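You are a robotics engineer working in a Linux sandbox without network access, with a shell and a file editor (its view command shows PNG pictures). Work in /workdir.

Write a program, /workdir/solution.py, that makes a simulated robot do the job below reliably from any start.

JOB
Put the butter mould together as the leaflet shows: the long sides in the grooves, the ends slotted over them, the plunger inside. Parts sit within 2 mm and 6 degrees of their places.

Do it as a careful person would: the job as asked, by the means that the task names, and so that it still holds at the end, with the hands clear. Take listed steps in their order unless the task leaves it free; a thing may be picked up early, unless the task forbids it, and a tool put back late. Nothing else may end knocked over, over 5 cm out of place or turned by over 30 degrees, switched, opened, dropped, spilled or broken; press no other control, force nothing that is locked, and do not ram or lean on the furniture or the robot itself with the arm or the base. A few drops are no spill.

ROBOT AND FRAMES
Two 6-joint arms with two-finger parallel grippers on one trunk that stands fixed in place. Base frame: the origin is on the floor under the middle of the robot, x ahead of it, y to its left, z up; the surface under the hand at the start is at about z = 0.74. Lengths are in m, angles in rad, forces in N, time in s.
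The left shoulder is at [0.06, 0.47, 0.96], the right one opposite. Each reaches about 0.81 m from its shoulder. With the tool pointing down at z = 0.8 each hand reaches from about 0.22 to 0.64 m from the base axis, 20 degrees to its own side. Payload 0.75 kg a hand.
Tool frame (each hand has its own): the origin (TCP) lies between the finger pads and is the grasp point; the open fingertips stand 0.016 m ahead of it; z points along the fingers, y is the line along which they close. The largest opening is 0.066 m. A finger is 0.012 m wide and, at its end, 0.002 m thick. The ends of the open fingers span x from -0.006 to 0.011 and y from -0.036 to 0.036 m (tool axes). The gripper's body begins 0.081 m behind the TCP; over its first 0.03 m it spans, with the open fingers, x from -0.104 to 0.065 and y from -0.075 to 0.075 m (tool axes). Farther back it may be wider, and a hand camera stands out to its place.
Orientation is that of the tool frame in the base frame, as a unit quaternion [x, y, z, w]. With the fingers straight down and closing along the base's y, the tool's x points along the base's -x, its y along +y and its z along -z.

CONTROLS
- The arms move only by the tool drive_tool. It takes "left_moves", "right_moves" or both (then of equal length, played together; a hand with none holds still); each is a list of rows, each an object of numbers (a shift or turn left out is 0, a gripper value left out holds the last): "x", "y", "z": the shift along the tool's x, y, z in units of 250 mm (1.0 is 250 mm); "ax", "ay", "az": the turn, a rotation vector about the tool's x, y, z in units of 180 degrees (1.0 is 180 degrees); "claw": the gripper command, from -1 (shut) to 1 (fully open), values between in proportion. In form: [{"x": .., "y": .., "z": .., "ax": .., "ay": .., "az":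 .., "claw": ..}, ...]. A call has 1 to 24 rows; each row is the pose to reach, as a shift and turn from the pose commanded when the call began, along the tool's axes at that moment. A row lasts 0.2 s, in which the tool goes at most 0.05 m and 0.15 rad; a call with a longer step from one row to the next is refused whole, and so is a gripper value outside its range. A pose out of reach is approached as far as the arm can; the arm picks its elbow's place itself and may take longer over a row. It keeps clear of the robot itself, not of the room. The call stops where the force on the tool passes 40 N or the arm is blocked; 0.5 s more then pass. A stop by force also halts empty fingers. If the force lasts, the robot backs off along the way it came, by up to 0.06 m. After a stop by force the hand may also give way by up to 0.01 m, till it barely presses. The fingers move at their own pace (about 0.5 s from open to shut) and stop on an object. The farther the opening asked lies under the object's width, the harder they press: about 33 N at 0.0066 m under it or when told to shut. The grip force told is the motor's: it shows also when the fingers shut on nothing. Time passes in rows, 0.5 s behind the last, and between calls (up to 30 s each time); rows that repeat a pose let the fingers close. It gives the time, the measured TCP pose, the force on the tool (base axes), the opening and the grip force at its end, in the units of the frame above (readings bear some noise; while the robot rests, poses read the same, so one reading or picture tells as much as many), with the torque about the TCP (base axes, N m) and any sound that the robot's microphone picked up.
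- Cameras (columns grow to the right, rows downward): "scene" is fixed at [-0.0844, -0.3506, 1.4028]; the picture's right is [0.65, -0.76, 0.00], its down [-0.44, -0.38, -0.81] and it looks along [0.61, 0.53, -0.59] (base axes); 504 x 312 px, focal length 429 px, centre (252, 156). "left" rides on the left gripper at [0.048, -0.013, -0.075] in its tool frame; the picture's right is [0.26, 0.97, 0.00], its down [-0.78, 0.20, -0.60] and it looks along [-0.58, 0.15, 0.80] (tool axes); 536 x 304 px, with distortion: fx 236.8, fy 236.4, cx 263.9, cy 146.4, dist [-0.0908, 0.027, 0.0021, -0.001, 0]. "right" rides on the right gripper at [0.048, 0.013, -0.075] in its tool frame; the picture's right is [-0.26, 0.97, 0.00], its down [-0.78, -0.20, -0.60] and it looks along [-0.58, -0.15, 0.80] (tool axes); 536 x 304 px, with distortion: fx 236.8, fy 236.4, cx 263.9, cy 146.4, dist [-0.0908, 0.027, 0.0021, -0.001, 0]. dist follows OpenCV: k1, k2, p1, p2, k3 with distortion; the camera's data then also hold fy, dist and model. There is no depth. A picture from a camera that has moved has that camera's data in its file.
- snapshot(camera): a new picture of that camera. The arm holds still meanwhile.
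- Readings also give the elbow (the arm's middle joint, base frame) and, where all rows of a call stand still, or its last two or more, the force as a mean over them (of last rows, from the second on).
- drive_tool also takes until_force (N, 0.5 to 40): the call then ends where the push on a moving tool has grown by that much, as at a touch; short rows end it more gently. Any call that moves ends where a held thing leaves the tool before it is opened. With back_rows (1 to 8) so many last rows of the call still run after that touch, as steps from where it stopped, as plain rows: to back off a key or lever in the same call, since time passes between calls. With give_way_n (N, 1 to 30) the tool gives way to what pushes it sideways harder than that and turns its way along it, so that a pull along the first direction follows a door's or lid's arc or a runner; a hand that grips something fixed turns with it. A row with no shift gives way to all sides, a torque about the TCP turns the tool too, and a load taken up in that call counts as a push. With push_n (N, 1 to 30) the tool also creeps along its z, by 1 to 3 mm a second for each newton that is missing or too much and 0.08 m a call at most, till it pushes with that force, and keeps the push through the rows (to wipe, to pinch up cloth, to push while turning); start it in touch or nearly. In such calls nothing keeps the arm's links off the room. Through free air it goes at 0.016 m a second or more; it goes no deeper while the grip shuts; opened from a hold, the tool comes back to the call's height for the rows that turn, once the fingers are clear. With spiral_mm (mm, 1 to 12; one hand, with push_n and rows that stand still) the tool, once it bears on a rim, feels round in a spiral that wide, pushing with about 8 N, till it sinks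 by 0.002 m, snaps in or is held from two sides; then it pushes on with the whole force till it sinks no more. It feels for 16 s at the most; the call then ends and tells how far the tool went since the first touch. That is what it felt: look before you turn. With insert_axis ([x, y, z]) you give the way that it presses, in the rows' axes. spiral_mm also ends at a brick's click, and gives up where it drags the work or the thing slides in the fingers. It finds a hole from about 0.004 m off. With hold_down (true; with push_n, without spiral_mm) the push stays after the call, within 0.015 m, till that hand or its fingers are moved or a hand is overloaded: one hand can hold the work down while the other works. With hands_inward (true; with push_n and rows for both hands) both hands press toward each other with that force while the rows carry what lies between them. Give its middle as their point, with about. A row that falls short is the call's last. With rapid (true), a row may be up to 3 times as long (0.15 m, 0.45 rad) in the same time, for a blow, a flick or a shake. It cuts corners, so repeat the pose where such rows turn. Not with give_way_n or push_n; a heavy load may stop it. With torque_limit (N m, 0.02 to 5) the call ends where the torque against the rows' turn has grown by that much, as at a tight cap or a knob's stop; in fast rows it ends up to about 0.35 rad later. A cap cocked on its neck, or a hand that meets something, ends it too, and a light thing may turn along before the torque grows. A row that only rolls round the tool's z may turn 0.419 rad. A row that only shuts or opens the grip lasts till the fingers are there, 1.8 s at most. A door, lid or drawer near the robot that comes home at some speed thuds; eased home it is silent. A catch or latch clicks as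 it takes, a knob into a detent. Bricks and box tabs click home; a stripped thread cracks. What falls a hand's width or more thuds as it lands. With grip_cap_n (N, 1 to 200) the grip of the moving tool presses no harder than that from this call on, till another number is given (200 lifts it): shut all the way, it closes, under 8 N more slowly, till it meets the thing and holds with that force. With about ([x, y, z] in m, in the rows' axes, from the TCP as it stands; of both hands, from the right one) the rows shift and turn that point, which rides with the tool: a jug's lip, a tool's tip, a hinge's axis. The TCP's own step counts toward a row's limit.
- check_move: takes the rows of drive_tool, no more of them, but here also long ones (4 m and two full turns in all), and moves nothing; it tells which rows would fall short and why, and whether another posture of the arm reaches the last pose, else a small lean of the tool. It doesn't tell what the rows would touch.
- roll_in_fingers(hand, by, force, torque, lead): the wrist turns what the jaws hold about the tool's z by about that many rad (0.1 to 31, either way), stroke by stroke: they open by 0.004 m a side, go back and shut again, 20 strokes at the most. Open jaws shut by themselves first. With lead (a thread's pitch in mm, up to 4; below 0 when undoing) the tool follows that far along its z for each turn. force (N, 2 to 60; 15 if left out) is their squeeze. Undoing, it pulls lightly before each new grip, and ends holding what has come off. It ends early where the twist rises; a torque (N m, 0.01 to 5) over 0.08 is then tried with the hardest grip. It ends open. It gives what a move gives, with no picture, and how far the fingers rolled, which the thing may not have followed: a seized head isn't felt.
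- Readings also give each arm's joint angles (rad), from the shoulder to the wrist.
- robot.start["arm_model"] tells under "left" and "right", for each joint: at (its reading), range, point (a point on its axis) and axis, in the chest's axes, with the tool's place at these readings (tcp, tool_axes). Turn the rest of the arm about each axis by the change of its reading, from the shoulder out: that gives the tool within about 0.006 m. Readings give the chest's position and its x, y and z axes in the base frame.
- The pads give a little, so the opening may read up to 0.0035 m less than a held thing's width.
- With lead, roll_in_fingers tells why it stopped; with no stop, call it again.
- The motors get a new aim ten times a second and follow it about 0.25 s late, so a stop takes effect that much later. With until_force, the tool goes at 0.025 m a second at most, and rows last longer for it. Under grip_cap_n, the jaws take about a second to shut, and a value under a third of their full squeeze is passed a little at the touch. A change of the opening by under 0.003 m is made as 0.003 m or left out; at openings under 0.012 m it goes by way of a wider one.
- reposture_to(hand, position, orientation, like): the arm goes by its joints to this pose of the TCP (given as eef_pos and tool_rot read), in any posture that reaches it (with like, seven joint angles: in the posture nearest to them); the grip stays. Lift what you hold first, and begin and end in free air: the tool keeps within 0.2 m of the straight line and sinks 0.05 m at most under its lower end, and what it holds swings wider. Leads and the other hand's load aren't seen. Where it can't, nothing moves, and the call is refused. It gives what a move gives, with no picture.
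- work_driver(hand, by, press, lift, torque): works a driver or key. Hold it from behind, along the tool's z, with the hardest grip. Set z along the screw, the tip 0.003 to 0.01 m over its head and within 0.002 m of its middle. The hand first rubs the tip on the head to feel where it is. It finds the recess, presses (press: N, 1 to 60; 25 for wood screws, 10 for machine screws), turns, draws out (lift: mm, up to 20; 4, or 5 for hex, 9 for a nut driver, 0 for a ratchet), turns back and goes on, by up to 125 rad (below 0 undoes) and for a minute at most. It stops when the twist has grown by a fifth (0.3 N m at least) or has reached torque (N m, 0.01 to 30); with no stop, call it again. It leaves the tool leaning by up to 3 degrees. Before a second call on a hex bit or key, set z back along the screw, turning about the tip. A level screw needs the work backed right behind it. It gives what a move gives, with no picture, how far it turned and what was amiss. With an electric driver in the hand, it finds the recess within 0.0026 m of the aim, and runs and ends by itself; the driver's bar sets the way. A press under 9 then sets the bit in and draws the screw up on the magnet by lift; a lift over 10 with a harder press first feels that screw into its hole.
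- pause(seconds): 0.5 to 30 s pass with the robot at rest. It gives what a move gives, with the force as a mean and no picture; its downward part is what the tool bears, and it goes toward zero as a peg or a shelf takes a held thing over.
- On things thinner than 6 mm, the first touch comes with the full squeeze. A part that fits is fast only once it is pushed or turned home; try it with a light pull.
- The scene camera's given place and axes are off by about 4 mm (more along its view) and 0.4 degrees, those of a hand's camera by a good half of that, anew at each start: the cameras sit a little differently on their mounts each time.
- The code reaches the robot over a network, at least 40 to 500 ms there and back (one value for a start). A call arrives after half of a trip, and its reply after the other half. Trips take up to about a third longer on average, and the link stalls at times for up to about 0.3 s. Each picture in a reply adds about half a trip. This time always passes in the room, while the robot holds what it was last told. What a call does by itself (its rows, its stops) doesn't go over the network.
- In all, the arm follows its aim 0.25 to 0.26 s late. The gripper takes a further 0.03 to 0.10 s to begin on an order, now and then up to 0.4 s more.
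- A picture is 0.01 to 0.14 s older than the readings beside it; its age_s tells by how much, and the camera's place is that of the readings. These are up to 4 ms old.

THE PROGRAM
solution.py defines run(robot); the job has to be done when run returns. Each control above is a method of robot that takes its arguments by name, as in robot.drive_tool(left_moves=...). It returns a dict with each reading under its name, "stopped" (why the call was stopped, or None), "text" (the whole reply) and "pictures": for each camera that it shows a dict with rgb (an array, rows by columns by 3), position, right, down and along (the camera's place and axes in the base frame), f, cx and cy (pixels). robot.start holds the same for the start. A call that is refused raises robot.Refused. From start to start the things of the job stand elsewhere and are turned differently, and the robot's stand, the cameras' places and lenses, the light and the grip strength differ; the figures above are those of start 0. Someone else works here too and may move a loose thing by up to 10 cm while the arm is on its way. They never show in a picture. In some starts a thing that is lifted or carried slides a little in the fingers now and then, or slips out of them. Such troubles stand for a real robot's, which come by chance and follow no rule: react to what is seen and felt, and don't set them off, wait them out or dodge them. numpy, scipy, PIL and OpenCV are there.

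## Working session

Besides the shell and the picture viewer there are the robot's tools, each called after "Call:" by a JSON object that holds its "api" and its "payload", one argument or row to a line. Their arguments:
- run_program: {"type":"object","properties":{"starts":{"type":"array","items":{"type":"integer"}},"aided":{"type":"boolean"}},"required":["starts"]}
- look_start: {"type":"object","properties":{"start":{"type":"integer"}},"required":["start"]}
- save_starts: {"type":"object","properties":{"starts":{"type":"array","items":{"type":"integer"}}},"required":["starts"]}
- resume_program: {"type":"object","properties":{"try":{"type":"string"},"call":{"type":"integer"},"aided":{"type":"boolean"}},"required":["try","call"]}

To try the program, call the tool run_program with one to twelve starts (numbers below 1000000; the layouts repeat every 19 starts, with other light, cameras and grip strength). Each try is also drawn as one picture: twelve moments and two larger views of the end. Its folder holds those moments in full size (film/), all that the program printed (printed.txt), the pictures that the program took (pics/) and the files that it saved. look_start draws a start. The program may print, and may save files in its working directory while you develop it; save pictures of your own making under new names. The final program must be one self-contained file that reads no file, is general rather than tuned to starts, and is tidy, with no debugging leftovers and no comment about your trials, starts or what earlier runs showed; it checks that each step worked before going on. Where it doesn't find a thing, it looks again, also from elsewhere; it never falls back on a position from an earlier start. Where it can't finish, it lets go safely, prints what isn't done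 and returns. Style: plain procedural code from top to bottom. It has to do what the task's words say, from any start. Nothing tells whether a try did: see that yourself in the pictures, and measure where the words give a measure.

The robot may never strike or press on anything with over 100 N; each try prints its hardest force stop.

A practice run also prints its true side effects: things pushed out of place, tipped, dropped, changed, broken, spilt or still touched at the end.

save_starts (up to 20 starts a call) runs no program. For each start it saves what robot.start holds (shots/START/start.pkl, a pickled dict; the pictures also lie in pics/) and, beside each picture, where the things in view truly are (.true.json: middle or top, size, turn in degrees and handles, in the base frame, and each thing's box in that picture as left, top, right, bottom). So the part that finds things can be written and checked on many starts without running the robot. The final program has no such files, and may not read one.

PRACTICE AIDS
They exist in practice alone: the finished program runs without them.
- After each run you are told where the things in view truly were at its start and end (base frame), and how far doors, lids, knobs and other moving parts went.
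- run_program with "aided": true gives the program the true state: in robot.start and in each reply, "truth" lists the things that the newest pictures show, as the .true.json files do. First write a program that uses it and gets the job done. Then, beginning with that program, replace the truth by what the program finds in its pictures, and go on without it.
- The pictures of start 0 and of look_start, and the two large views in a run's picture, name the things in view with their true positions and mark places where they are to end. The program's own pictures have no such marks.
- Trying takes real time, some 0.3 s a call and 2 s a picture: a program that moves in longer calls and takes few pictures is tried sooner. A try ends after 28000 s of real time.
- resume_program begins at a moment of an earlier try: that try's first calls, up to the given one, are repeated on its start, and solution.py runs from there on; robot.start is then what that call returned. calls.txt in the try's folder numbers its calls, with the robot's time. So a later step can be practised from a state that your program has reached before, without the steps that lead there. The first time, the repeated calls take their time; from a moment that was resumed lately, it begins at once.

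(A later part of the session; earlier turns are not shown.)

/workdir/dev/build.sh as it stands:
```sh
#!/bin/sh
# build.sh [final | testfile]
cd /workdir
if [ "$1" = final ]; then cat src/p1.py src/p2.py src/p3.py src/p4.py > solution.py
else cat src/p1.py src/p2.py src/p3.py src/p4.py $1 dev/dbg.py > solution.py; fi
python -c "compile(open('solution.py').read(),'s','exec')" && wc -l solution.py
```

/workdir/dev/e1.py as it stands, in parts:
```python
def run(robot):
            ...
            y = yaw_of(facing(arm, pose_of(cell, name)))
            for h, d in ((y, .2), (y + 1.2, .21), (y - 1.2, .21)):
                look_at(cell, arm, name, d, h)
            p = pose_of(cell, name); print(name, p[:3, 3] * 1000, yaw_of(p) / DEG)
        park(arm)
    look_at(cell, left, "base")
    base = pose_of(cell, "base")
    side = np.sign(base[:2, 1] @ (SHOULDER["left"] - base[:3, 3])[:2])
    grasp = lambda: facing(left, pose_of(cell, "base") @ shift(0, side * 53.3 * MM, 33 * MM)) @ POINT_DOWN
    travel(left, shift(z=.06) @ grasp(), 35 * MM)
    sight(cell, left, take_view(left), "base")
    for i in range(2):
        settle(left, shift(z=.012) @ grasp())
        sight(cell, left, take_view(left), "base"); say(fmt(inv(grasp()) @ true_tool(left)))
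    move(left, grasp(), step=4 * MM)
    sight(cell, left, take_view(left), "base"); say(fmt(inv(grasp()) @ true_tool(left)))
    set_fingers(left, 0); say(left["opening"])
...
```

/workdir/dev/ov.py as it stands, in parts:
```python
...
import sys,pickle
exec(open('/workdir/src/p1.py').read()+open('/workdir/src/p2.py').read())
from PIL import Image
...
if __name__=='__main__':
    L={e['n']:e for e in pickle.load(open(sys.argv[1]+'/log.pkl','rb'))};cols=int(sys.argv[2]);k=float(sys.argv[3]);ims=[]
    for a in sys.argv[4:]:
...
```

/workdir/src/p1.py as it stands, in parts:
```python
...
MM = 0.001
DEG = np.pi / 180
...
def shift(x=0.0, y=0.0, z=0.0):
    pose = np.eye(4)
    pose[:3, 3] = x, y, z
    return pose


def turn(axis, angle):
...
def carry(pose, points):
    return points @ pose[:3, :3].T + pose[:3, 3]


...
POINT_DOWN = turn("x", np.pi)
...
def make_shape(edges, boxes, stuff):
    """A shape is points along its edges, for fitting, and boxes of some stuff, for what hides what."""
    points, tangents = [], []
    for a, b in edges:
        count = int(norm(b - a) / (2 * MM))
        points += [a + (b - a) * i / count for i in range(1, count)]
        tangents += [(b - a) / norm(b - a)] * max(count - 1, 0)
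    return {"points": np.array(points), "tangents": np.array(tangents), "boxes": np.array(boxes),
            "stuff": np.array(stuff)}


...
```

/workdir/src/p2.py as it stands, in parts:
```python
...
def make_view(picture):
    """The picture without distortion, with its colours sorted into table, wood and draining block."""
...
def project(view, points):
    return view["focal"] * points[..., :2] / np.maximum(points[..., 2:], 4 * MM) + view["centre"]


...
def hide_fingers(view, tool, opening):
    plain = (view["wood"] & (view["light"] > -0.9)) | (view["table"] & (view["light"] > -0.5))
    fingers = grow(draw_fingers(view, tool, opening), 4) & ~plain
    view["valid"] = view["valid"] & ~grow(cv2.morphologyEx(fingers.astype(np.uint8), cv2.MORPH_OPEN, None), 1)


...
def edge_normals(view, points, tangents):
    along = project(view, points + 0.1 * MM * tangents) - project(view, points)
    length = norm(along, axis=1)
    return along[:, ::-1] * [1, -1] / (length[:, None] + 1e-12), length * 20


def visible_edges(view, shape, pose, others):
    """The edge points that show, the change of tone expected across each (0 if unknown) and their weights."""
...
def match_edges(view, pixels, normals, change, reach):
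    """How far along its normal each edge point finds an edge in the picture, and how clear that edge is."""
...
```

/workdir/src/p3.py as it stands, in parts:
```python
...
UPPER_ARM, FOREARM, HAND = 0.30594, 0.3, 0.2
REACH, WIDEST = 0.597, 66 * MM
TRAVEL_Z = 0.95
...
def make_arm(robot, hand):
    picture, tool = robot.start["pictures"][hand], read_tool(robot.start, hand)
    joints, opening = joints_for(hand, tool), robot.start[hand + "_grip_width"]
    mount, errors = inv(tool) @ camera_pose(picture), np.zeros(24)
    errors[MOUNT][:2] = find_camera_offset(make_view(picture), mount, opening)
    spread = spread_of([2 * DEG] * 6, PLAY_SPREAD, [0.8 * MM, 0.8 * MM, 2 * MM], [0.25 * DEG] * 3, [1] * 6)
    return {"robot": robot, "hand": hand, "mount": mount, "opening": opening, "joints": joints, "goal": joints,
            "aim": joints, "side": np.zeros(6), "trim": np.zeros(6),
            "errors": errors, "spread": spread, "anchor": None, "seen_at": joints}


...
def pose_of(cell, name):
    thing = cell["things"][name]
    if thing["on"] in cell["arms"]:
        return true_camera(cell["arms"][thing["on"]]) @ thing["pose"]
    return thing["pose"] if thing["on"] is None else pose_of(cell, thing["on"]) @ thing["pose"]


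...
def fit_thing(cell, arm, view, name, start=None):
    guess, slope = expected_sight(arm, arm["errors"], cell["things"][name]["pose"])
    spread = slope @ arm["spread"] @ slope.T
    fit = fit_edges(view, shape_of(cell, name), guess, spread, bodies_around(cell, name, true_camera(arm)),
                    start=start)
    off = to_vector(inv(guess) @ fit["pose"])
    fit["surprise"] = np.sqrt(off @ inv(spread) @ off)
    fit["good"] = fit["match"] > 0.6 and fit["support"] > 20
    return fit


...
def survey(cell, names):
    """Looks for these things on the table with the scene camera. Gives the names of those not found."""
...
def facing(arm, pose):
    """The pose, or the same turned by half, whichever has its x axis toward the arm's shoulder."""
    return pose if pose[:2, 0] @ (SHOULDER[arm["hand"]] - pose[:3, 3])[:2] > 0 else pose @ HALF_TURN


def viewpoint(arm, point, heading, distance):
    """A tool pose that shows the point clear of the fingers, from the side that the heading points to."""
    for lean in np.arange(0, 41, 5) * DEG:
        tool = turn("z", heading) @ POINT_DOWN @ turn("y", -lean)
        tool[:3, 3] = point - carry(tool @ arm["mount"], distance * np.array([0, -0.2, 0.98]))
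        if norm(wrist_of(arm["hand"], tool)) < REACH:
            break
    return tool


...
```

View /workdir/dev/z1.png

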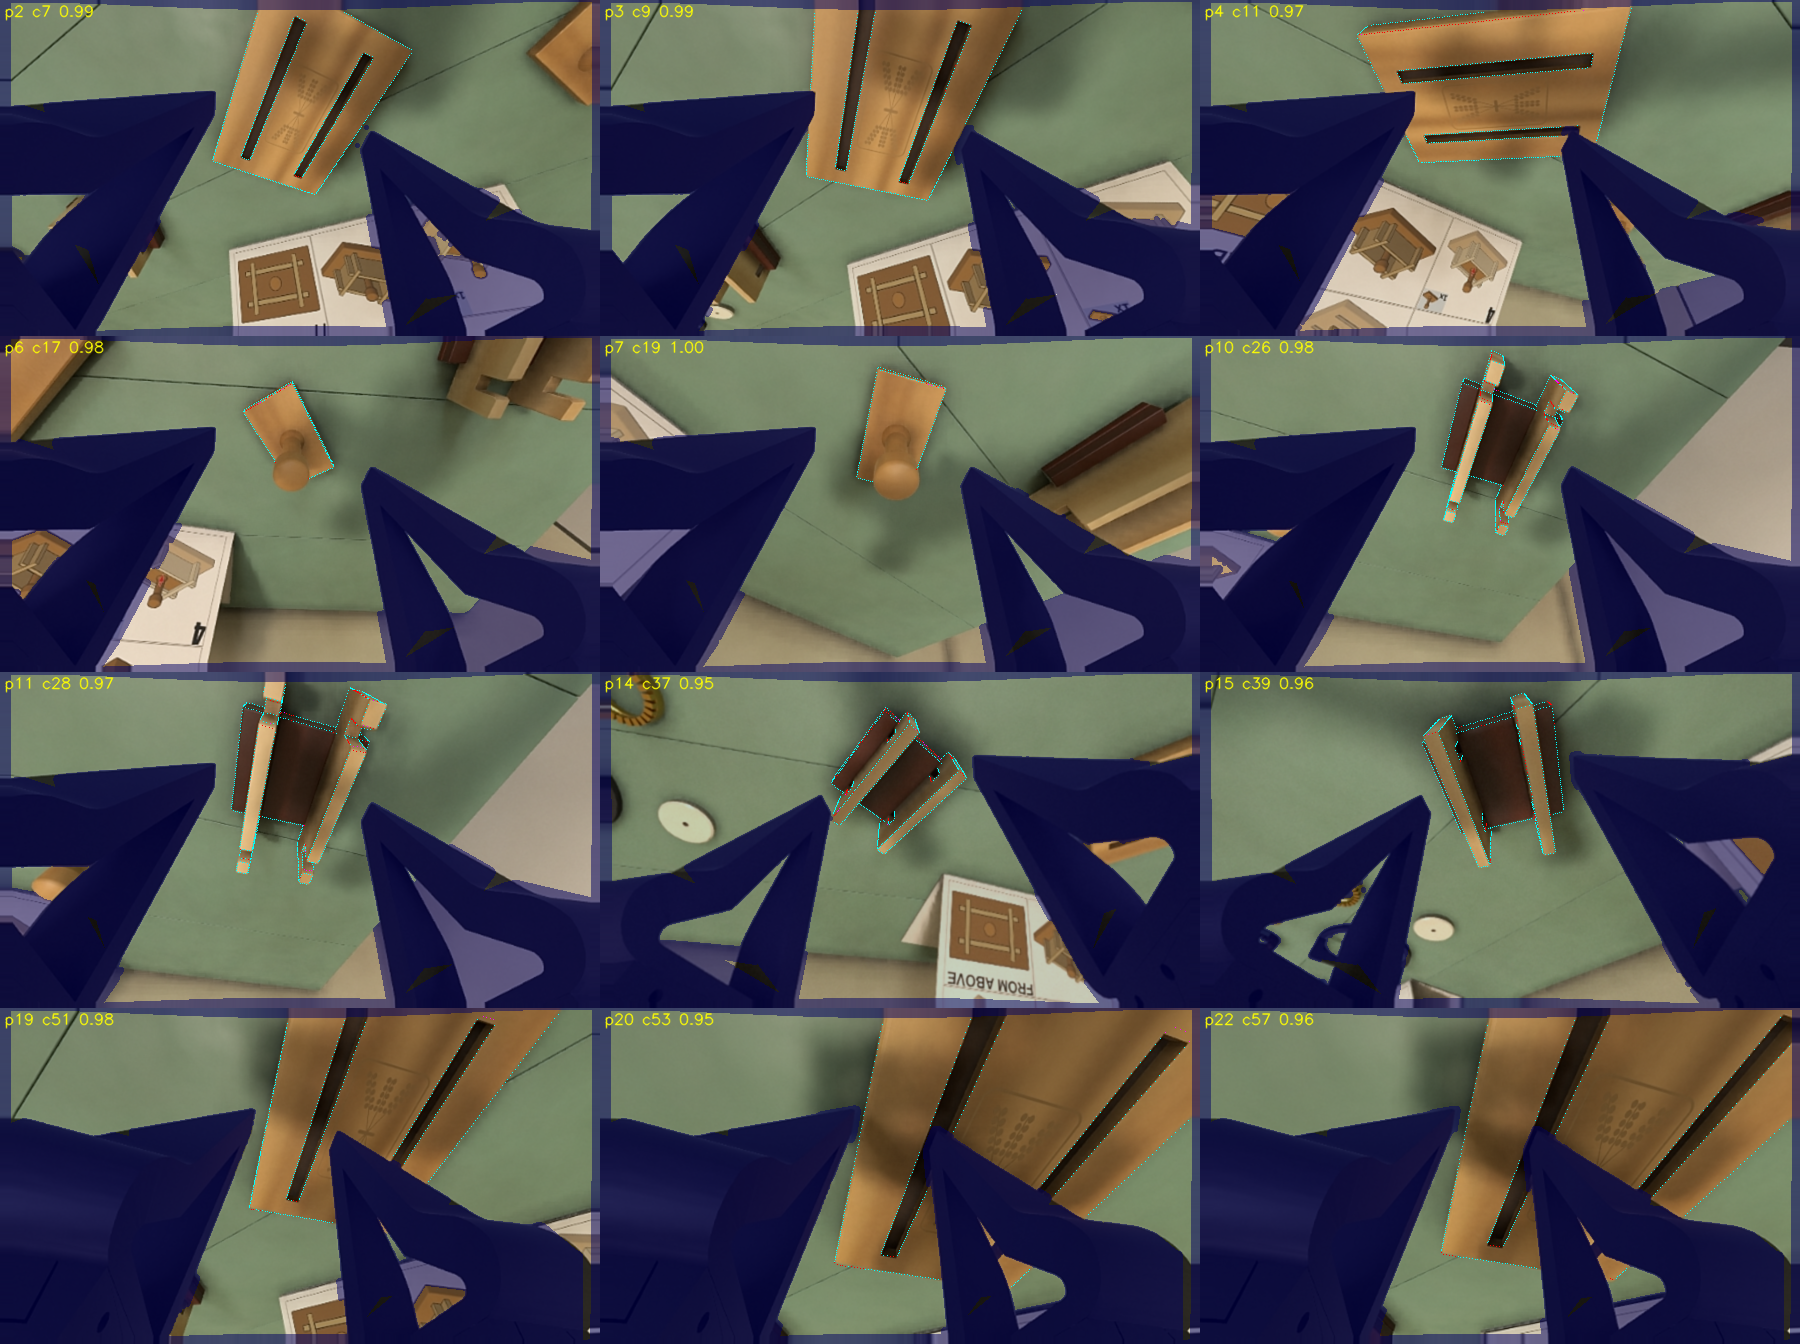

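```bash
cd /workdir && cat > dev/geo.py <<'E'
"per-edge residuals in mm: geo.py kind rundir..."
import sys,pickle
exec(open('/workdir/src/p1.py').read()+open('/workdir/src/p2.py').read())
np.set_printoptions(linewidth=200,suppress=True,precision=2)
def feats(kind,P,T):
    x,y,z=P.T*1e3;sx,sy=np.sign(x),np.sign(y);o=np.zeros(len(P));ax,ay=abs(x),abs(y)
    X=lambda m,s:np.c_[m*s,o,o];Y=lambda m,s:np.c_[o,m*s,o];Z=lambda m:np.c_[o,o,m*1.]
    if kind=='base':
        g=(ax<90)&(ay<60)
        return dict(ghalf=X(g&(abs(T[:,1])>.9),sx),gy=Y(g,sy),gw=Y(g,sy*np.sign(ay-33.5)),grow=X(~g,sx)+Y(~g,sy),bottom=Z(z<1))
    if kind=='plunger': return dict(hx=X(ax>49,sx),hy=Y(ay>27,sy),bottom=Z(z<1))
    b=(ax<45.1)&(z<20.1)&((abs(ay-28)>5.1)|(abs(T[:,1])>.9))&((abs(ax-45)<.1)|(ay>49.9));w=~b
    nx=55 if kind=='long' else 33.5;n=w&(abs(ax-nx)<7.5)&(abs(T[:,0])<.9);top=z.max()
    d=dict(bx=X(b,sx),by=Y(b,sy),btop=Z(b&(z>19)),ry=Y(w,sy),th=Y(w,sy*np.sign(ay-28)),nx=X(n,sx),nw=X(n&(abs(abs(ax-nx)-5.55)<.05),sx*np.sign(ax-nx)),top=Z(w&(z>top-.1)))
    fl=top-26.8 if kind=='long' else 8+25.8
    d['floor']=Z(w&(abs(z-(top-26.8 if kind=='long' else 8+26.8))<.05)&(abs(T[:,2])<.1))
    return d
kind=sys.argv[1];A=[];B=[];N=0
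for r in sys.argv[2:]:
  for e in pickle.load(open(r+'/log.pkl','rb')):
    if 'fingers' not in e: continue
    for f in e['fits'][-1:]:
        sh=f['shape'];ext=sh['points'].max(0);k={(95,22):'base',(75,68):'long',(56,61):'end',(50,10):'plunger'}.get((round(ext[0]*1e3+.01),round(ext[2]*1e3)))
        if k!=kind or f['fit']['match']<.85: continue
        v=make_view(e['picture']);hide_fingers(v,*e['fingers']);P=f['fit']['pose'];ch,change,w=visible_edges(v,sh,P,f['others'])
        L=sh['points'][ch].astype(float);T=sh['tangents'][ch];pts=carry(P,L);px=project(v,pts);n,_=edge_normals(v,pts,T@P[:3,:3].T)
        off,clear=match_edges(v,px,n,change,2.5)
        pull=np.c_[n,-(n*pts[:,:2]).sum(1)/pts[:,2]]*v['focal']/pts[:,2:]@P[:3,:3]
        F=feats(kind,L,T);J=np.c_[pull,np.cross(L,pull)];G=np.array([(pull*d).sum(1)*1e-3 for d in F.values()]).T
        W=np.sqrt(w*clear/(1+(off/.8)**2))[:,None];J=J*W;Q=np.eye(len(J))-J@np.linalg.pinv(J)
        A.append(Q@(G*W));B.append(Q@(off*W[:,0]));N+=1
A=np.vstack(A);B=np.hstack(B);H=A.T@A+np.eye(A.shape[1])*.3;s=np.linalg.solve(H,A.T@B)
print(kind,N,{k:'%.2f+-%.2f'%(a,b) for k,a,b in zip(F,s,.4*np.sqrt(np.diag(inv(H))))},'rms',B.std(),(B-A@s).std())
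E
for k in base plunger long end; do python dev/geo.py $k runs/009_start1; done
python - <<'E'
s=open('/workdir/src/p3.py').read()
s=s.replace('REACH, WIDEST = 0.597,','REACH, WIDEST = 0.59,').replace('[2 * DEG] * 6','[2.5 * DEG] * 6').replace('fit["match"] > 0.6 and','fit["match"] > 0.78 and').replace('[0, -0.2, 0.98]','[0, -0.12, 0.99]')
open('/workdir/src/p3.py','w').write(s)
s=open('/workdir/dev/e1.py').read()
s=s.replace('facing(left, pose_of(cell, "base") @ shift(0, side * 53.3 * MM, 33 * MM)) @ POINT_DOWN','facing(left, pose_of(cell, "base") @ shift(0, side * 53.3 * MM, 33 * MM)) @ shift(.04) @ POINT_DOWN @ turn("y", -10 * DEG)')
open('/workdir/dev/e1.py','w').write(s)
E
dev/build.sh dev/e1.py
```

```text
base 10 {'ghalf': '0.31+-0.13', 'gy': '0.07+-0.07', 'gw': '-0.04+-0.01', 'grow': '0.20+-0.14', 'bottom': '0.35+-0.09'} rms 0.18179344964319116 0.1736282875230637
plunger 4 {'hx': '0.14+-0.63', 'hy': '-0.19+-0.36', 'bottom': '0.16+-0.44'} rms 0.15409034925078233 0.14840438511805226
long 4 {'bx': '-0.18+-0.06', 'by': '-0.04+-0.06', 'btop': '-0.29+-0.23', 'ry': '0.08+-0.02', 'th': '-0.14+-0.01', 'nx': '0.15+-0.04', 'nw': '0.04+-0.04', 'top': '-0.04+-0.15', 'floor': '-0.56+-0.20'} rms 0.17356549814189107 0.14433463748044803
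end 4 {'bx': '-0.22+-0.07', 'by': '-0.22+-0.08', 'btop': '-0.43+-0.31', 'ry': '0.04+-0.03', 'th': '-0.10+-0.02', 'nx': '-0.28+-0.07', 'nw': '0.01+-0.07', 'top': '0.11+-0.27', 'floor': '-0.14+-0.29'} rms 0.166963498964283 0.14124275546173623
911 solution.py
```

Call:
{"api": "run_program", "payload": {
  "starts": [1,2,10],
  "aided": true
}}

```text
start 1: the program ran to its end; ended at 146 s after 66 calls; force stops 0; side effects: none; picture: runs/010_start1/film.png
truly, at the start (base frame, m): butter mould base middle [0.553, 0.09, 0.751], turned 127.0 degrees; long mould side middle [0.51, 0.559, 0.778], turned 2.0 degrees; short mould end middle [0.601, -0.206, 0.774], turned -30.0 degrees; long mould side middle [0.512, 0.503, 0.778], turned 2.0 degrees; short mould end middle [0.573, -0.254, 0.774], turned -30.0 degrees; butter mould plunger middle [0.637, 0.357, 0.783], turned 32.0 degrees; draining block middle [0.511, 0.531, 0.75], turned -88.0 degrees; draining block middle [0.587, -0.23, 0.75], turned -120.0 degrees
truly, at the end (base frame, m): butter mould base middle [0.477, 0.147, 0.751], turned 126.0 degrees; long mould side middle [0.51, 0.559, 0.778], turned 2.0 degrees; short mould end middle [0.601, -0.206, 0.774], turned -30.0 degrees; long mould side middle [0.512, 0.503, 0.778], turned 2.0 degrees; short mould end middle [0.573, -0.254, 0.774], turned -30.0 degrees; butter mould plunger middle [0.637, 0.357, 0.783], turned 32.0 degrees; draining block middle [0.511, 0.531, 0.75], turned -88.0 degrees; new flame crown middle [0.55, -0.48, 0.747], turned -90.0 degrees; knurled brass nut middle [0.51, -0.6, 0.746], turned -90.0 degrees; pan support middle [0.65, -0.61, 0.759], turned -90.0 degrees; draining block middle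 [0.587, -0.23, 0.75], turned -120.0 degrees; enamel burner cap middle [0.69, -0.47, 0.744], turned -90.0 degrees
59 0.27 0.26 0.24]
plunger [634.56 358.54 740.  ] 32.36857520485962
c27 p10 sight left long rack ok fits 1 m0.98 s248 z1.4 moved [-4.1 4.6 0.0 | -0.00 0.01 -0.09] sd [0.22 0.17 0.34 0.16 0.18 0.09]
c29 p11 sight left long rack ok fits 1 m0.98 s303 z0.8 moved [0.2 0.3 0.0 | -0.00 0.00 -0.00] sd [0.15 0.13 0.21 0.12 0.13 0.07]
c31 p12 sight left long rack ok fits 1 m0.99 s282 z1.0 moved [-0.1 -0.6 -0.0 | 0.00 -0.00 0.09] sd [0.15 0.16 0.22 0.11 0.16 0.11]
c34 p13 sight left long rack ok fits 1 m0.93 s250 z1.6 moved [0.0 0.5 0.0 | -0.01 -0.00 -0.02] sd [0.18 0.17 0.26 0.12 0.16 0.09]
long rack [506.47 530.8  740.  ] 2.714019677780734
c38 p14 sight right end rack ok fits 1 m0.94 s199 z0.8 moved [-2.0 -2.5 -0.0 | 0.00 -0.00 -0.17] sd [0.3  0.31 0.45 0.26 0.39 0.16]
c40 p15 sight right end rack ok fits 1 m0.97 s219 z1.5 moved [2.0 3.1 -0.0 | 0.00 0.00 -0.03] sd [0.21 0.18 0.31 0.19 0.32 0.1 ]
c42 p16 sight right end rack ok fits 1 m0.95 s246 z0.7 moved [-0.5 -0.1 0.0 | -0.00 -0.00 -0.23] sd [0.17 0.21 0.3  0.15 0.2  0.12]
c45 p17 sight right end rack ok fits 1 m0.96 s101 z1.8 moved [0.3 -0.4 0.0 | 0.00 -0.00 0.43] sd [0.34 0.42 0.28 0.27 0.2  0.23]
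end rack [ 587.05 -229.95  740.  ] -30.165353534851246
c50 p18 sight left base ok fits 1 m1.00 s373 z1.0 moved [-0.2 0.3 0.0 | -0.01 0.00 -0.15] sd [0.12 0.12 0.26 0.22 0.17 0.08]
c52 p19 sight left base ok fits 1 m1.00 s348 z2.5 moved [0.2 1.0 0.0 | -0.01 0.01 -0.25] sd [0.12 0.11 0.17 0.15 0.13 0.08]
c54 p20 sight left base ok fits 1 m0.96 s321 z1.9 moved [0.3 0.0 0.0 | -0.01 0.01 -0.04] sd [0.05 0.08 0.1  0.1  0.07 0.05]
c54 p20 [-1.7 2.0 -10.1 | -0.28 -0.24 -0.17]
c56 p21 sight left base ok fits 1 m0.95 s314 z0.8 moved [0.1 0.1 0.0 | -0.00 0.00 -0.00] sd [0.06 0.07 0.1  0.08 0.06 0.05]
c56 p21 [-3.7 -0.2 -11.9 | -0.02 -0.16 0.10]
c58 p22 sight left base ok fits 1 m0.94 s290 z0.6 moved [0.0 -0.0 -0.0 | -0.00 0.00 0.01] sd [0.05 0.07 0.09 0.08 0.05 0.05]
c58 p22 [-0.2 -1.0 0.4 | 0.05 0.27 0.16]
c59 p22 0.0288
c60 p22 0.0288
c61 p23 sight left base ok fits 1 m0.94 s275 z2.0 moved [3.4 -1.4 0.0 | -0.01 0.01 -1.25] sd [0.06 0.08 0.1  0.1  0.07 0.06]
c61 p23 [2.8 0.3 2.0 | -0.28 0.04 -0.39]
c64 p24 sight left base ok fits 1 m1.00 s295 z1.0 moved [0.6 0.4 0.0 | -0.00 0.00 0.02] sd [0.13 0.13 0.29 0.17 0.11 0.09]
left offsets [-0.2   0.29 -0.37  0.6   0.97  4.33] mount [ 1.28 -0.51 -0.81  0.08  0.06  0.17]
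right offsets [-0.27  0.16 -0.97  0.53  1.33 -1.13] mount [-0.86  1.68  0.29  0.28 -0.11 -0.09]
cpu 5 s, pictures 24

start 2: the program ran to its end; ended at 125 s after 63 calls; force stops 0; side effects: none; picture: runs/010_start2/film.png
truly, at the start (base frame, m): butter mould base middle [0.522, 0.15, 0.751], turned 148.0 degrees; long mould side middle [0.453, 0.587, 0.778], turned -23.0 degrees; short mould end middle [0.446, -0.133, 0.774], turned 9.0 degrees; long mould side middle [0.431, 0.536, 0.778], turned -23.0 degrees; short mould end middle [0.454, -0.189, 0.774], turned 9.0 degrees; butter mould plunger middle [0.568, 0.37, 0.783], turned -179.0 degrees; draining block middle [0.45, -0.161, 0.75], turned -81.0 degrees
truly, at the end (base frame, m): butter mould base middle [0.443, 0.202, 0.751], turned 148.0 degrees; long mould side middle [0.453, 0.587, 0.778], turned -23.0 degrees; short mould end middle [0.446, -0.133, 0.774], turned 9.0 degrees; long mould side middle [0.431, 0.536, 0.778], turned -23.0 degrees; short mould end middle [0.454, -0.189, 0.774], turned 9.0 degrees; butter mould plunger middle [0.568, 0.37, 0.783], turned -179.0 degrees; draining block middle [0.442, 0.561, 0.75], turned -113.0 degrees; knurled brass nut middle [0.46, -0.55, 0.746], turned -90.0 degrees; new flame crown middle [0.5, -0.43, 0.747], turned -90.0 degrees; burnt flame crown middle [0.46, -0.64, 0.747], turned -90.0 degrees; pan support middle [0.6, -0.56, 0.759], turned -90.0 degrees; enamel burner cap middle [0.64, -0.42, 0.744], turned -90.0 degrees; draining block middle [0.45, -0.161, 0.75], turned -81.0 degrees
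 0.29 0.27 0.25]
plunger [564.18 363.58 740.  ] 0.08113233246787681
c25 p10 sight left long rack ok fits 1 m0.96 s265 z1.9 moved [0.3 -0.5 0.0 | 0.01 0.01 -0.08] sd [0.19 0.19 0.32 0.15 0.2  0.1 ]
c27 p11 sight left long rack ok fits 1 m0.97 s303 z1.3 moved [-0.1 0.2 -0.0 | 0.00 0.00 -0.01] sd [0.15 0.14 0.21 0.13 0.14 0.07]
c29 p12 sight left long rack ok fits 1 m0.99 s285 z1.5 moved [-0.3 -0.5 0.0 | 0.01 0.00 -0.08] sd [0.15 0.15 0.21 0.11 0.17 0.1 ]
c32 p13 sight left long rack ok fits 1 m0.93 s257 z1.4 moved [0.3 0.6 -0.0 | 0.00 0.00 -0.04] sd [0.18 0.18 0.27 0.13 0.17 0.1 ]
long rack [437.62 555.95 740.  ] -24.036795417440864
c36 p14 sight right end rack ok fits 2 m0.99 s213 z1.2 moved [5.4 2.5 0.0 | -0.00 0.00 0.45] sd [0.36 0.22 0.5  0.24 0.5  0.11]
c38 p15 sight right end rack ok fits 1 m0.98 s278 z0.7 moved [1.2 0.8 0.0 | -0.00 -0.00 -0.18] sd [0.19 0.14 0.24 0.15 0.28 0.09]
c40 p16 sight right end rack ok fits 1 m0.94 s230 z0.6 moved [-0.6 0.1 -0.0 | 0.00 -0.00 -0.30] sd [0.2  0.21 0.3  0.16 0.22 0.13]
c43 p17 sight right end rack ok fits 1 m0.98 s245 z0.8 moved [1.7 1.1 0.0 | -0.00 0.00 -0.03] sd [0.17 0.21 0.28 0.15 0.25 0.15]
end rack [ 454.19 -167.15  740.  ] 9.100928038836047
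c47 p18 sight left base ok fits 1 m1.00 s366 z1.0 moved [-0.4 -0.1 -0.0 | -0.01 -0.00 -0.54] sd [0.13 0.09 0.22 0.23 0.15 0.07]
c49 p19 sight left base ok fits 1 m0.99 s239 z2.7 moved [0.8 -2.6 -0.0 | 0.01 0.01 0.58] sd [0.63 0.08 0.18 0.17 0.16 0.08]
c51 p20 sight left base ok fits 1 m0.91 s218 z1.2 moved [0.7 0.7 -0.0 | -0.00 0.00 -0.28] sd [0.65 0.06 0.11 0.12 0.12 0.06]
c51 p20 [-2.5 0.0 -11.9 | -0.03 -0.14 -0.14]
c53 p21 sight left base ok fits 1 m0.93 s221 z0.7 moved [0.2 0.2 0.0 | -0.00 0.00 -0.11] sd [0.59 0.05 0.11 0.1  0.11 0.05]
c53 p21 [-1.5 -0.0 -10.9 | -0.16 0.10 0.02]
c55 p22 sight left base ok fits 1 m0.97 s209 z0.7 moved [0.0 0.2 -0.0 | -0.00 -0.00 -0.07] sd [0.14 0.05 0.07 0.09 0.07 0.05]
c55 p22 [0.5 -0.2 0.5 | -0.25 0.12 0.13]
c56 p22 0.0289
c57 p22 0.0289
c58 p23 sight left base ok fits 1 m0.97 s170 z1.1 moved [2.7 -0.8 0.0 | -0.00 0.00 -0.41] sd [0.16 0.06 0.08 0.12 0.08 0.06]
c58 p23 [3.1 0.8 -0.2 | -0.02 -0.52 0.01]
c61 p24 sight left base ok fits 1 m1.00 s308 z1.0 moved [0.6 0.5 0.0 | -0.00 -0.00 0.02] sd [0.13 0.09 0.25 0.17 0.12 0.08]
left offsets [-0.74  0.36 -0.73  0.34  1.91  0.39] mount [ 1.92  2.1  -0.54 -0.11 -0.26 -0.15]
right offsets [-0.25 -0.57  0.73 -1.09 -0.93  1.4 ] mount [ 0.81 -0.15  0.67  0.11 -0.03  0.01]
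cpu 6 s, pictures 24

start 10: the program ran to its end; ended at 142 s after 73 calls; force stops 0; side effects: none; picture: runs/010_start10/film.png
truly, at the start (base frame, m): butter mould base middle [0.496, 0.063, 0.751], turned -146.0 degrees; long mould side middle [0.527, 0.551, 0.778], turned -23.0 degrees; short mould end middle [0.567, -0.191, 0.774], turned 27.0 degrees; long mould side middle [0.505, 0.5, 0.778], turned -23.0 degrees; short mould end middle [0.593, -0.24, 0.774], turned 27.0 degrees; butter mould plunger middle [0.535, 0.374, 0.783], turned -118.0 degrees; draining block middle [0.516, 0.525, 0.75], turned -113.0 degrees; draining block middle [0.58, -0.215, 0.75], turned -63.0 degrees; new flame crown middle [0.5, -0.43, 0.747], turned -90.0 degrees
truly, at the end (base frame, m): butter mould base middle [0.428, 0.129, 0.751], turned -146.0 degrees; long mould side middle [0.527, 0.551, 0.778], turned -23.0 degrees; short mould end middle [0.567, -0.191, 0.774], turned 27.0 degrees; long mould side middle [0.505, 0.5, 0.778], turned -23.0 degrees; short mould end middle [0.593, -0.24, 0.774], turned 27.0 degrees; butter mould plunger middle [0.535, 0.374, 0.783], turned -118.0 degrees; knurled brass nut middle [0.46, -0.55, 0.746], turned -90.0 degrees; new flame crown middle [0.5, -0.43, 0.747], turned -90.0 degrees; draining block middle [0.516, 0.525, 0.75], turned -113.0 degrees; burnt flame crown middle [0.46, -0.64, 0.747], turned -90.0 degrees; pan support middle [0.6, -0.56, 0.759], turned -90.0 degrees; enamel burner cap middle [0.64, -0.42, 0.744], turned -90.0 degrees; draining block middle [0.58, -0.215, 0.75], turned -63.0 degrees
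24 0.58 0.26 0.25 0.23]
plunger [538.33 364.14 740.  ] 60.87245504907916
c35 p14 sight left long rack ok fits 2 m0.97 s247 z2.4 moved [17.3 2.2 -0.0 | -0.00 -0.00 0.26] sd [0.25 0.21 0.36 0.16 0.19 0.1 ]
c37 p15 sight left long rack ok fits 1 m0.95 s287 z1.2 moved [0.5 0.5 -0.0 | -0.00 -0.00 -0.09] sd [0.16 0.14 0.22 0.13 0.14 0.07]
c39 p16 sight left long rack ok fits 1 m0.97 s277 z0.3 moved [-0.0 -0.1 -0.0 | 0.00 -0.00 0.01] sd [0.15 0.16 0.22 0.11 0.17 0.11]
c42 p17 sight left long rack ok fits 1 m0.92 s234 z2.0 moved [1.8 0.9 -0.0 | -0.00 -0.00 -0.32] sd [0.19 0.2  0.29 0.14 0.18 0.1 ]
long rack [521.62 517.   740.  ] -24.258385490891747
c46 p18 sight right end rack ok fits 2 m0.99 s186 z2.5 moved [9.8 2.6 -0.0 | -0.00 0.00 -1.33] sd [0.37 0.27 0.5  0.28 0.43 0.14]
c48 p19 sight right end rack ok fits 1 m0.99 s278 z1.4 moved [3.7 0.6 0.0 | 0.00 -0.00 0.33] sd [0.19 0.14 0.24 0.14 0.25 0.09]
c50 p20 sight right end rack ok fits 1 m0.93 s225 z0.7 moved [0.9 -0.5 0.0 | -0.00 0.00 0.38] sd [0.2  0.25 0.32 0.17 0.22 0.13]
c53 p21 sight right end rack ok fits 1 m0.97 s236 z0.7 moved [0.5 0.1 0.0 | -0.00 -0.00 -0.08] sd [0.18 0.23 0.28 0.16 0.24 0.15]
end rack [ 574.26 -209.36  740.  ] 26.266869242936547
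c57 p22 sight left base ok fits 1 m0.98 s349 z1.5 moved [5.6 2.2 -0.0 | 0.00 -0.00 0.38] sd [0.15 0.13 0.26 0.17 0.19 0.1 ]
c59 p23 sight left base ok fits 1 m1.00 s273 z1.7 moved [0.2 0.1 -0.0 | 0.01 0.00 -0.09] sd [0.71 0.07 0.17 0.16 0.18 0.08]
c61 p24 sight left base ok fits 1 m0.93 s216 z1.9 moved [0.6 -0.3 0.0 | 0.01 0.01 -0.11] sd [0.18 0.06 0.08 0.12 0.09 0.06]
c61 p24 [-1.7 0.3 -10.0 | 0.08 0.02 -0.08]
c63 p25 sight left base ok fits 1 m0.95 s231 z0.4 moved [0.1 -0.1 0.0 | 0.00 0.00 -0.00] sd [0.18 0.06 0.08 0.09 0.07 0.06]
c63 p25 [-1.3 -0.3 -13.3 | 0.11 -0.21 -0.03]
c65 p26 sight left base ok fits 1 m0.94 s196 z0.9 moved [0.0 0.0 -0.0 | 0.00 0.00 -0.02] sd [0.15 0.06 0.08 0.09 0.07 0.05]
c65 p26 [1.1 0.3 -1.4 | 0.05 -0.15 0.01]
c66 p26 0.0289
c67 p26 0.0289
c68 p27 sight left base ok fits 1 m0.99 s182 z0.5 moved [0.9 -0.2 0.0 | 0.00 0.00 0.05] sd [0.16 0.07 0.08 0.14 0.08 0.06]
c68 p27 [2.1 0.2 -1.0 | 0.18 -0.25 -0.29]
c71 p28 sight left base ok fits 1 m0.97 s312 z1.2 moved [0.3 -1.1 0.0 | 0.00 0.00 0.07] sd [0.14 0.13 0.29 0.14 0.18 0.1 ]
left offsets [-0.67  0.02 -0.08 -1.   -2.54 -0.85] mount [ 1.95  0.13 -0.76  0.05 -0.13 -0.09]
right offsets [-0.65 -1.43  1.04  3.92  0.8  -2.33] mount [ 0.79 -2.62 -0.74  0.08  0.03 -0.01]
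cpu 8 s, pictures 28
```

```bash
cd /workdir
for k in base plunger long end; do python dev/geo.py $k runs/009_start1 runs/010_start*; done; head -14 runs/010_start10/printed.txt | cut -c1-170;  python dev/ov.py runs/010_start10 3 1 6-11
```

```text
base 42 {'ghalf': '0.36+-0.05', 'gy': '0.20+-0.03', 'gw': '-0.05+-0.01', 'grow': '0.45+-0.06', 'bottom': '0.44+-0.05'} rms 0.1897183982175465 0.17530646874885583
plunger 15 {'hx': '-0.01+-0.63', 'hy': '-0.15+-0.35', 'bottom': '-0.46+-0.19'} rms 0.14971227000249562 0.1467215167371257
long 16 {'bx': '-0.20+-0.03', 'by': '-0.03+-0.03', 'btop': '-0.63+-0.11', 'ry': '0.07+-0.01', 'th': '-0.10+-0.01', 'nx': '0.12+-0.02', 'nw': '0.01+-0.02', 'top': '-0.27+-0.08', 'floor': '-0.62+-0.10'} rms 0.172072527338577 0.15121320874556876
end 16 {'bx': '-0.14+-0.04', 'by': '0.03+-0.03', 'btop': '-0.67+-0.13', 'ry': '0.07+-0.02', 'th': '-0.09+-0.01', 'nx': '-0.29+-0.04', 'nw': '0.02+-0.04', 'top': '0.18+-0.12', 'floor': '-0.02+-0.13'} rms 0.1592753095711394 0.13329320039209042
[]
c7 p2 sight left base ok fits 1 m0.79 s289 z2.7 moved [4.8 -14.0 0.0 | 0.01 0.00 -0.74] sd [1.83 0.23 0.43 0.27 0.37 0.17]
c9 p3 sight left base ok fits 1 m0.95 s280 z3.2 moved [2.8 -3.8 0.0 | 0.01 -0.00 -1.27] sd [0.18 0.09 0.11 0.15 0.08 0.1 ]
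c12 p4 sight left base FAILED fits 5 m0.18 s17 z0.3 moved [0.0 0.0 -0.0 | 0.00 0.00 0.00] sd [6.32 1.29 3.27 0.57 0.53 1.35]
c15 p5 sight left base FAILED fits 5 m0.03 s6 z0.1 moved [0.0 0.0 -0.0 | 0.00 0.00 0.00] sd [6.04 2.31 3.37 0.6  0.53 2.01]
c17 p6 sight left base FAILED fits 5 m0.56 s24 z0.3 moved [0.0 0.0 -0.0 | 0.00 0.00 0.00] sd [4.68 2.22 2.26 0.52 0.27 1.68]
c22 p8 sight left base ok fits 3 m1.00 s288 z0.7 moved [7.2 -19.4 0.0 | 0.00 -0.00 -1.78] sd [0.23 0.36 0.59 0.25 0.29 0.17]
c24 p9 sight left base ok fits 1 m1.00 s352 z1.1 moved [-0.8 0.2 -0.0 | 0.00 -0.00 0.05] sd [0.12 0.11 0.23 0.17 0.2  0.09]
base [495.31  48.22 740.  ] 32.227617882198565
c26 p10 sight left plunger ok fits 2 m0.99 s107 z2.7 moved [-2.2 -17.2 0.0 | 0.00 -0.00 -0.23] sd [0.2  0.38 0.74 0.32 0.31 0.3 ]
c28 p11 sight left plunger ok fits 1 m0.97 s92 z1.2 moved [-0.0 -0.4 0.0 | 0.00 0.00 -0.24] sd [0.25 0.15 0.66 0.37 0.29 0.23]
c30 p12 sight left plunger ok fits 1 m0.98 s110 z1.3 moved [-0.0 -0.8 0.0 | -0.00 0.00 -0.15] sd [0.17 0.28 0.57 0.38 0.35 0.24]
c33 p13 sight left plunger ok fits 1 m0.98 s94 z0.7 moved [0.3 -0.2 0.0 | 0.00 -0.00 0.04] sd [0.21 0.24 0.58 0.26 0.25 0.23]
plunger [538.33 364.14 740.  ] 60.87245504907916
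```

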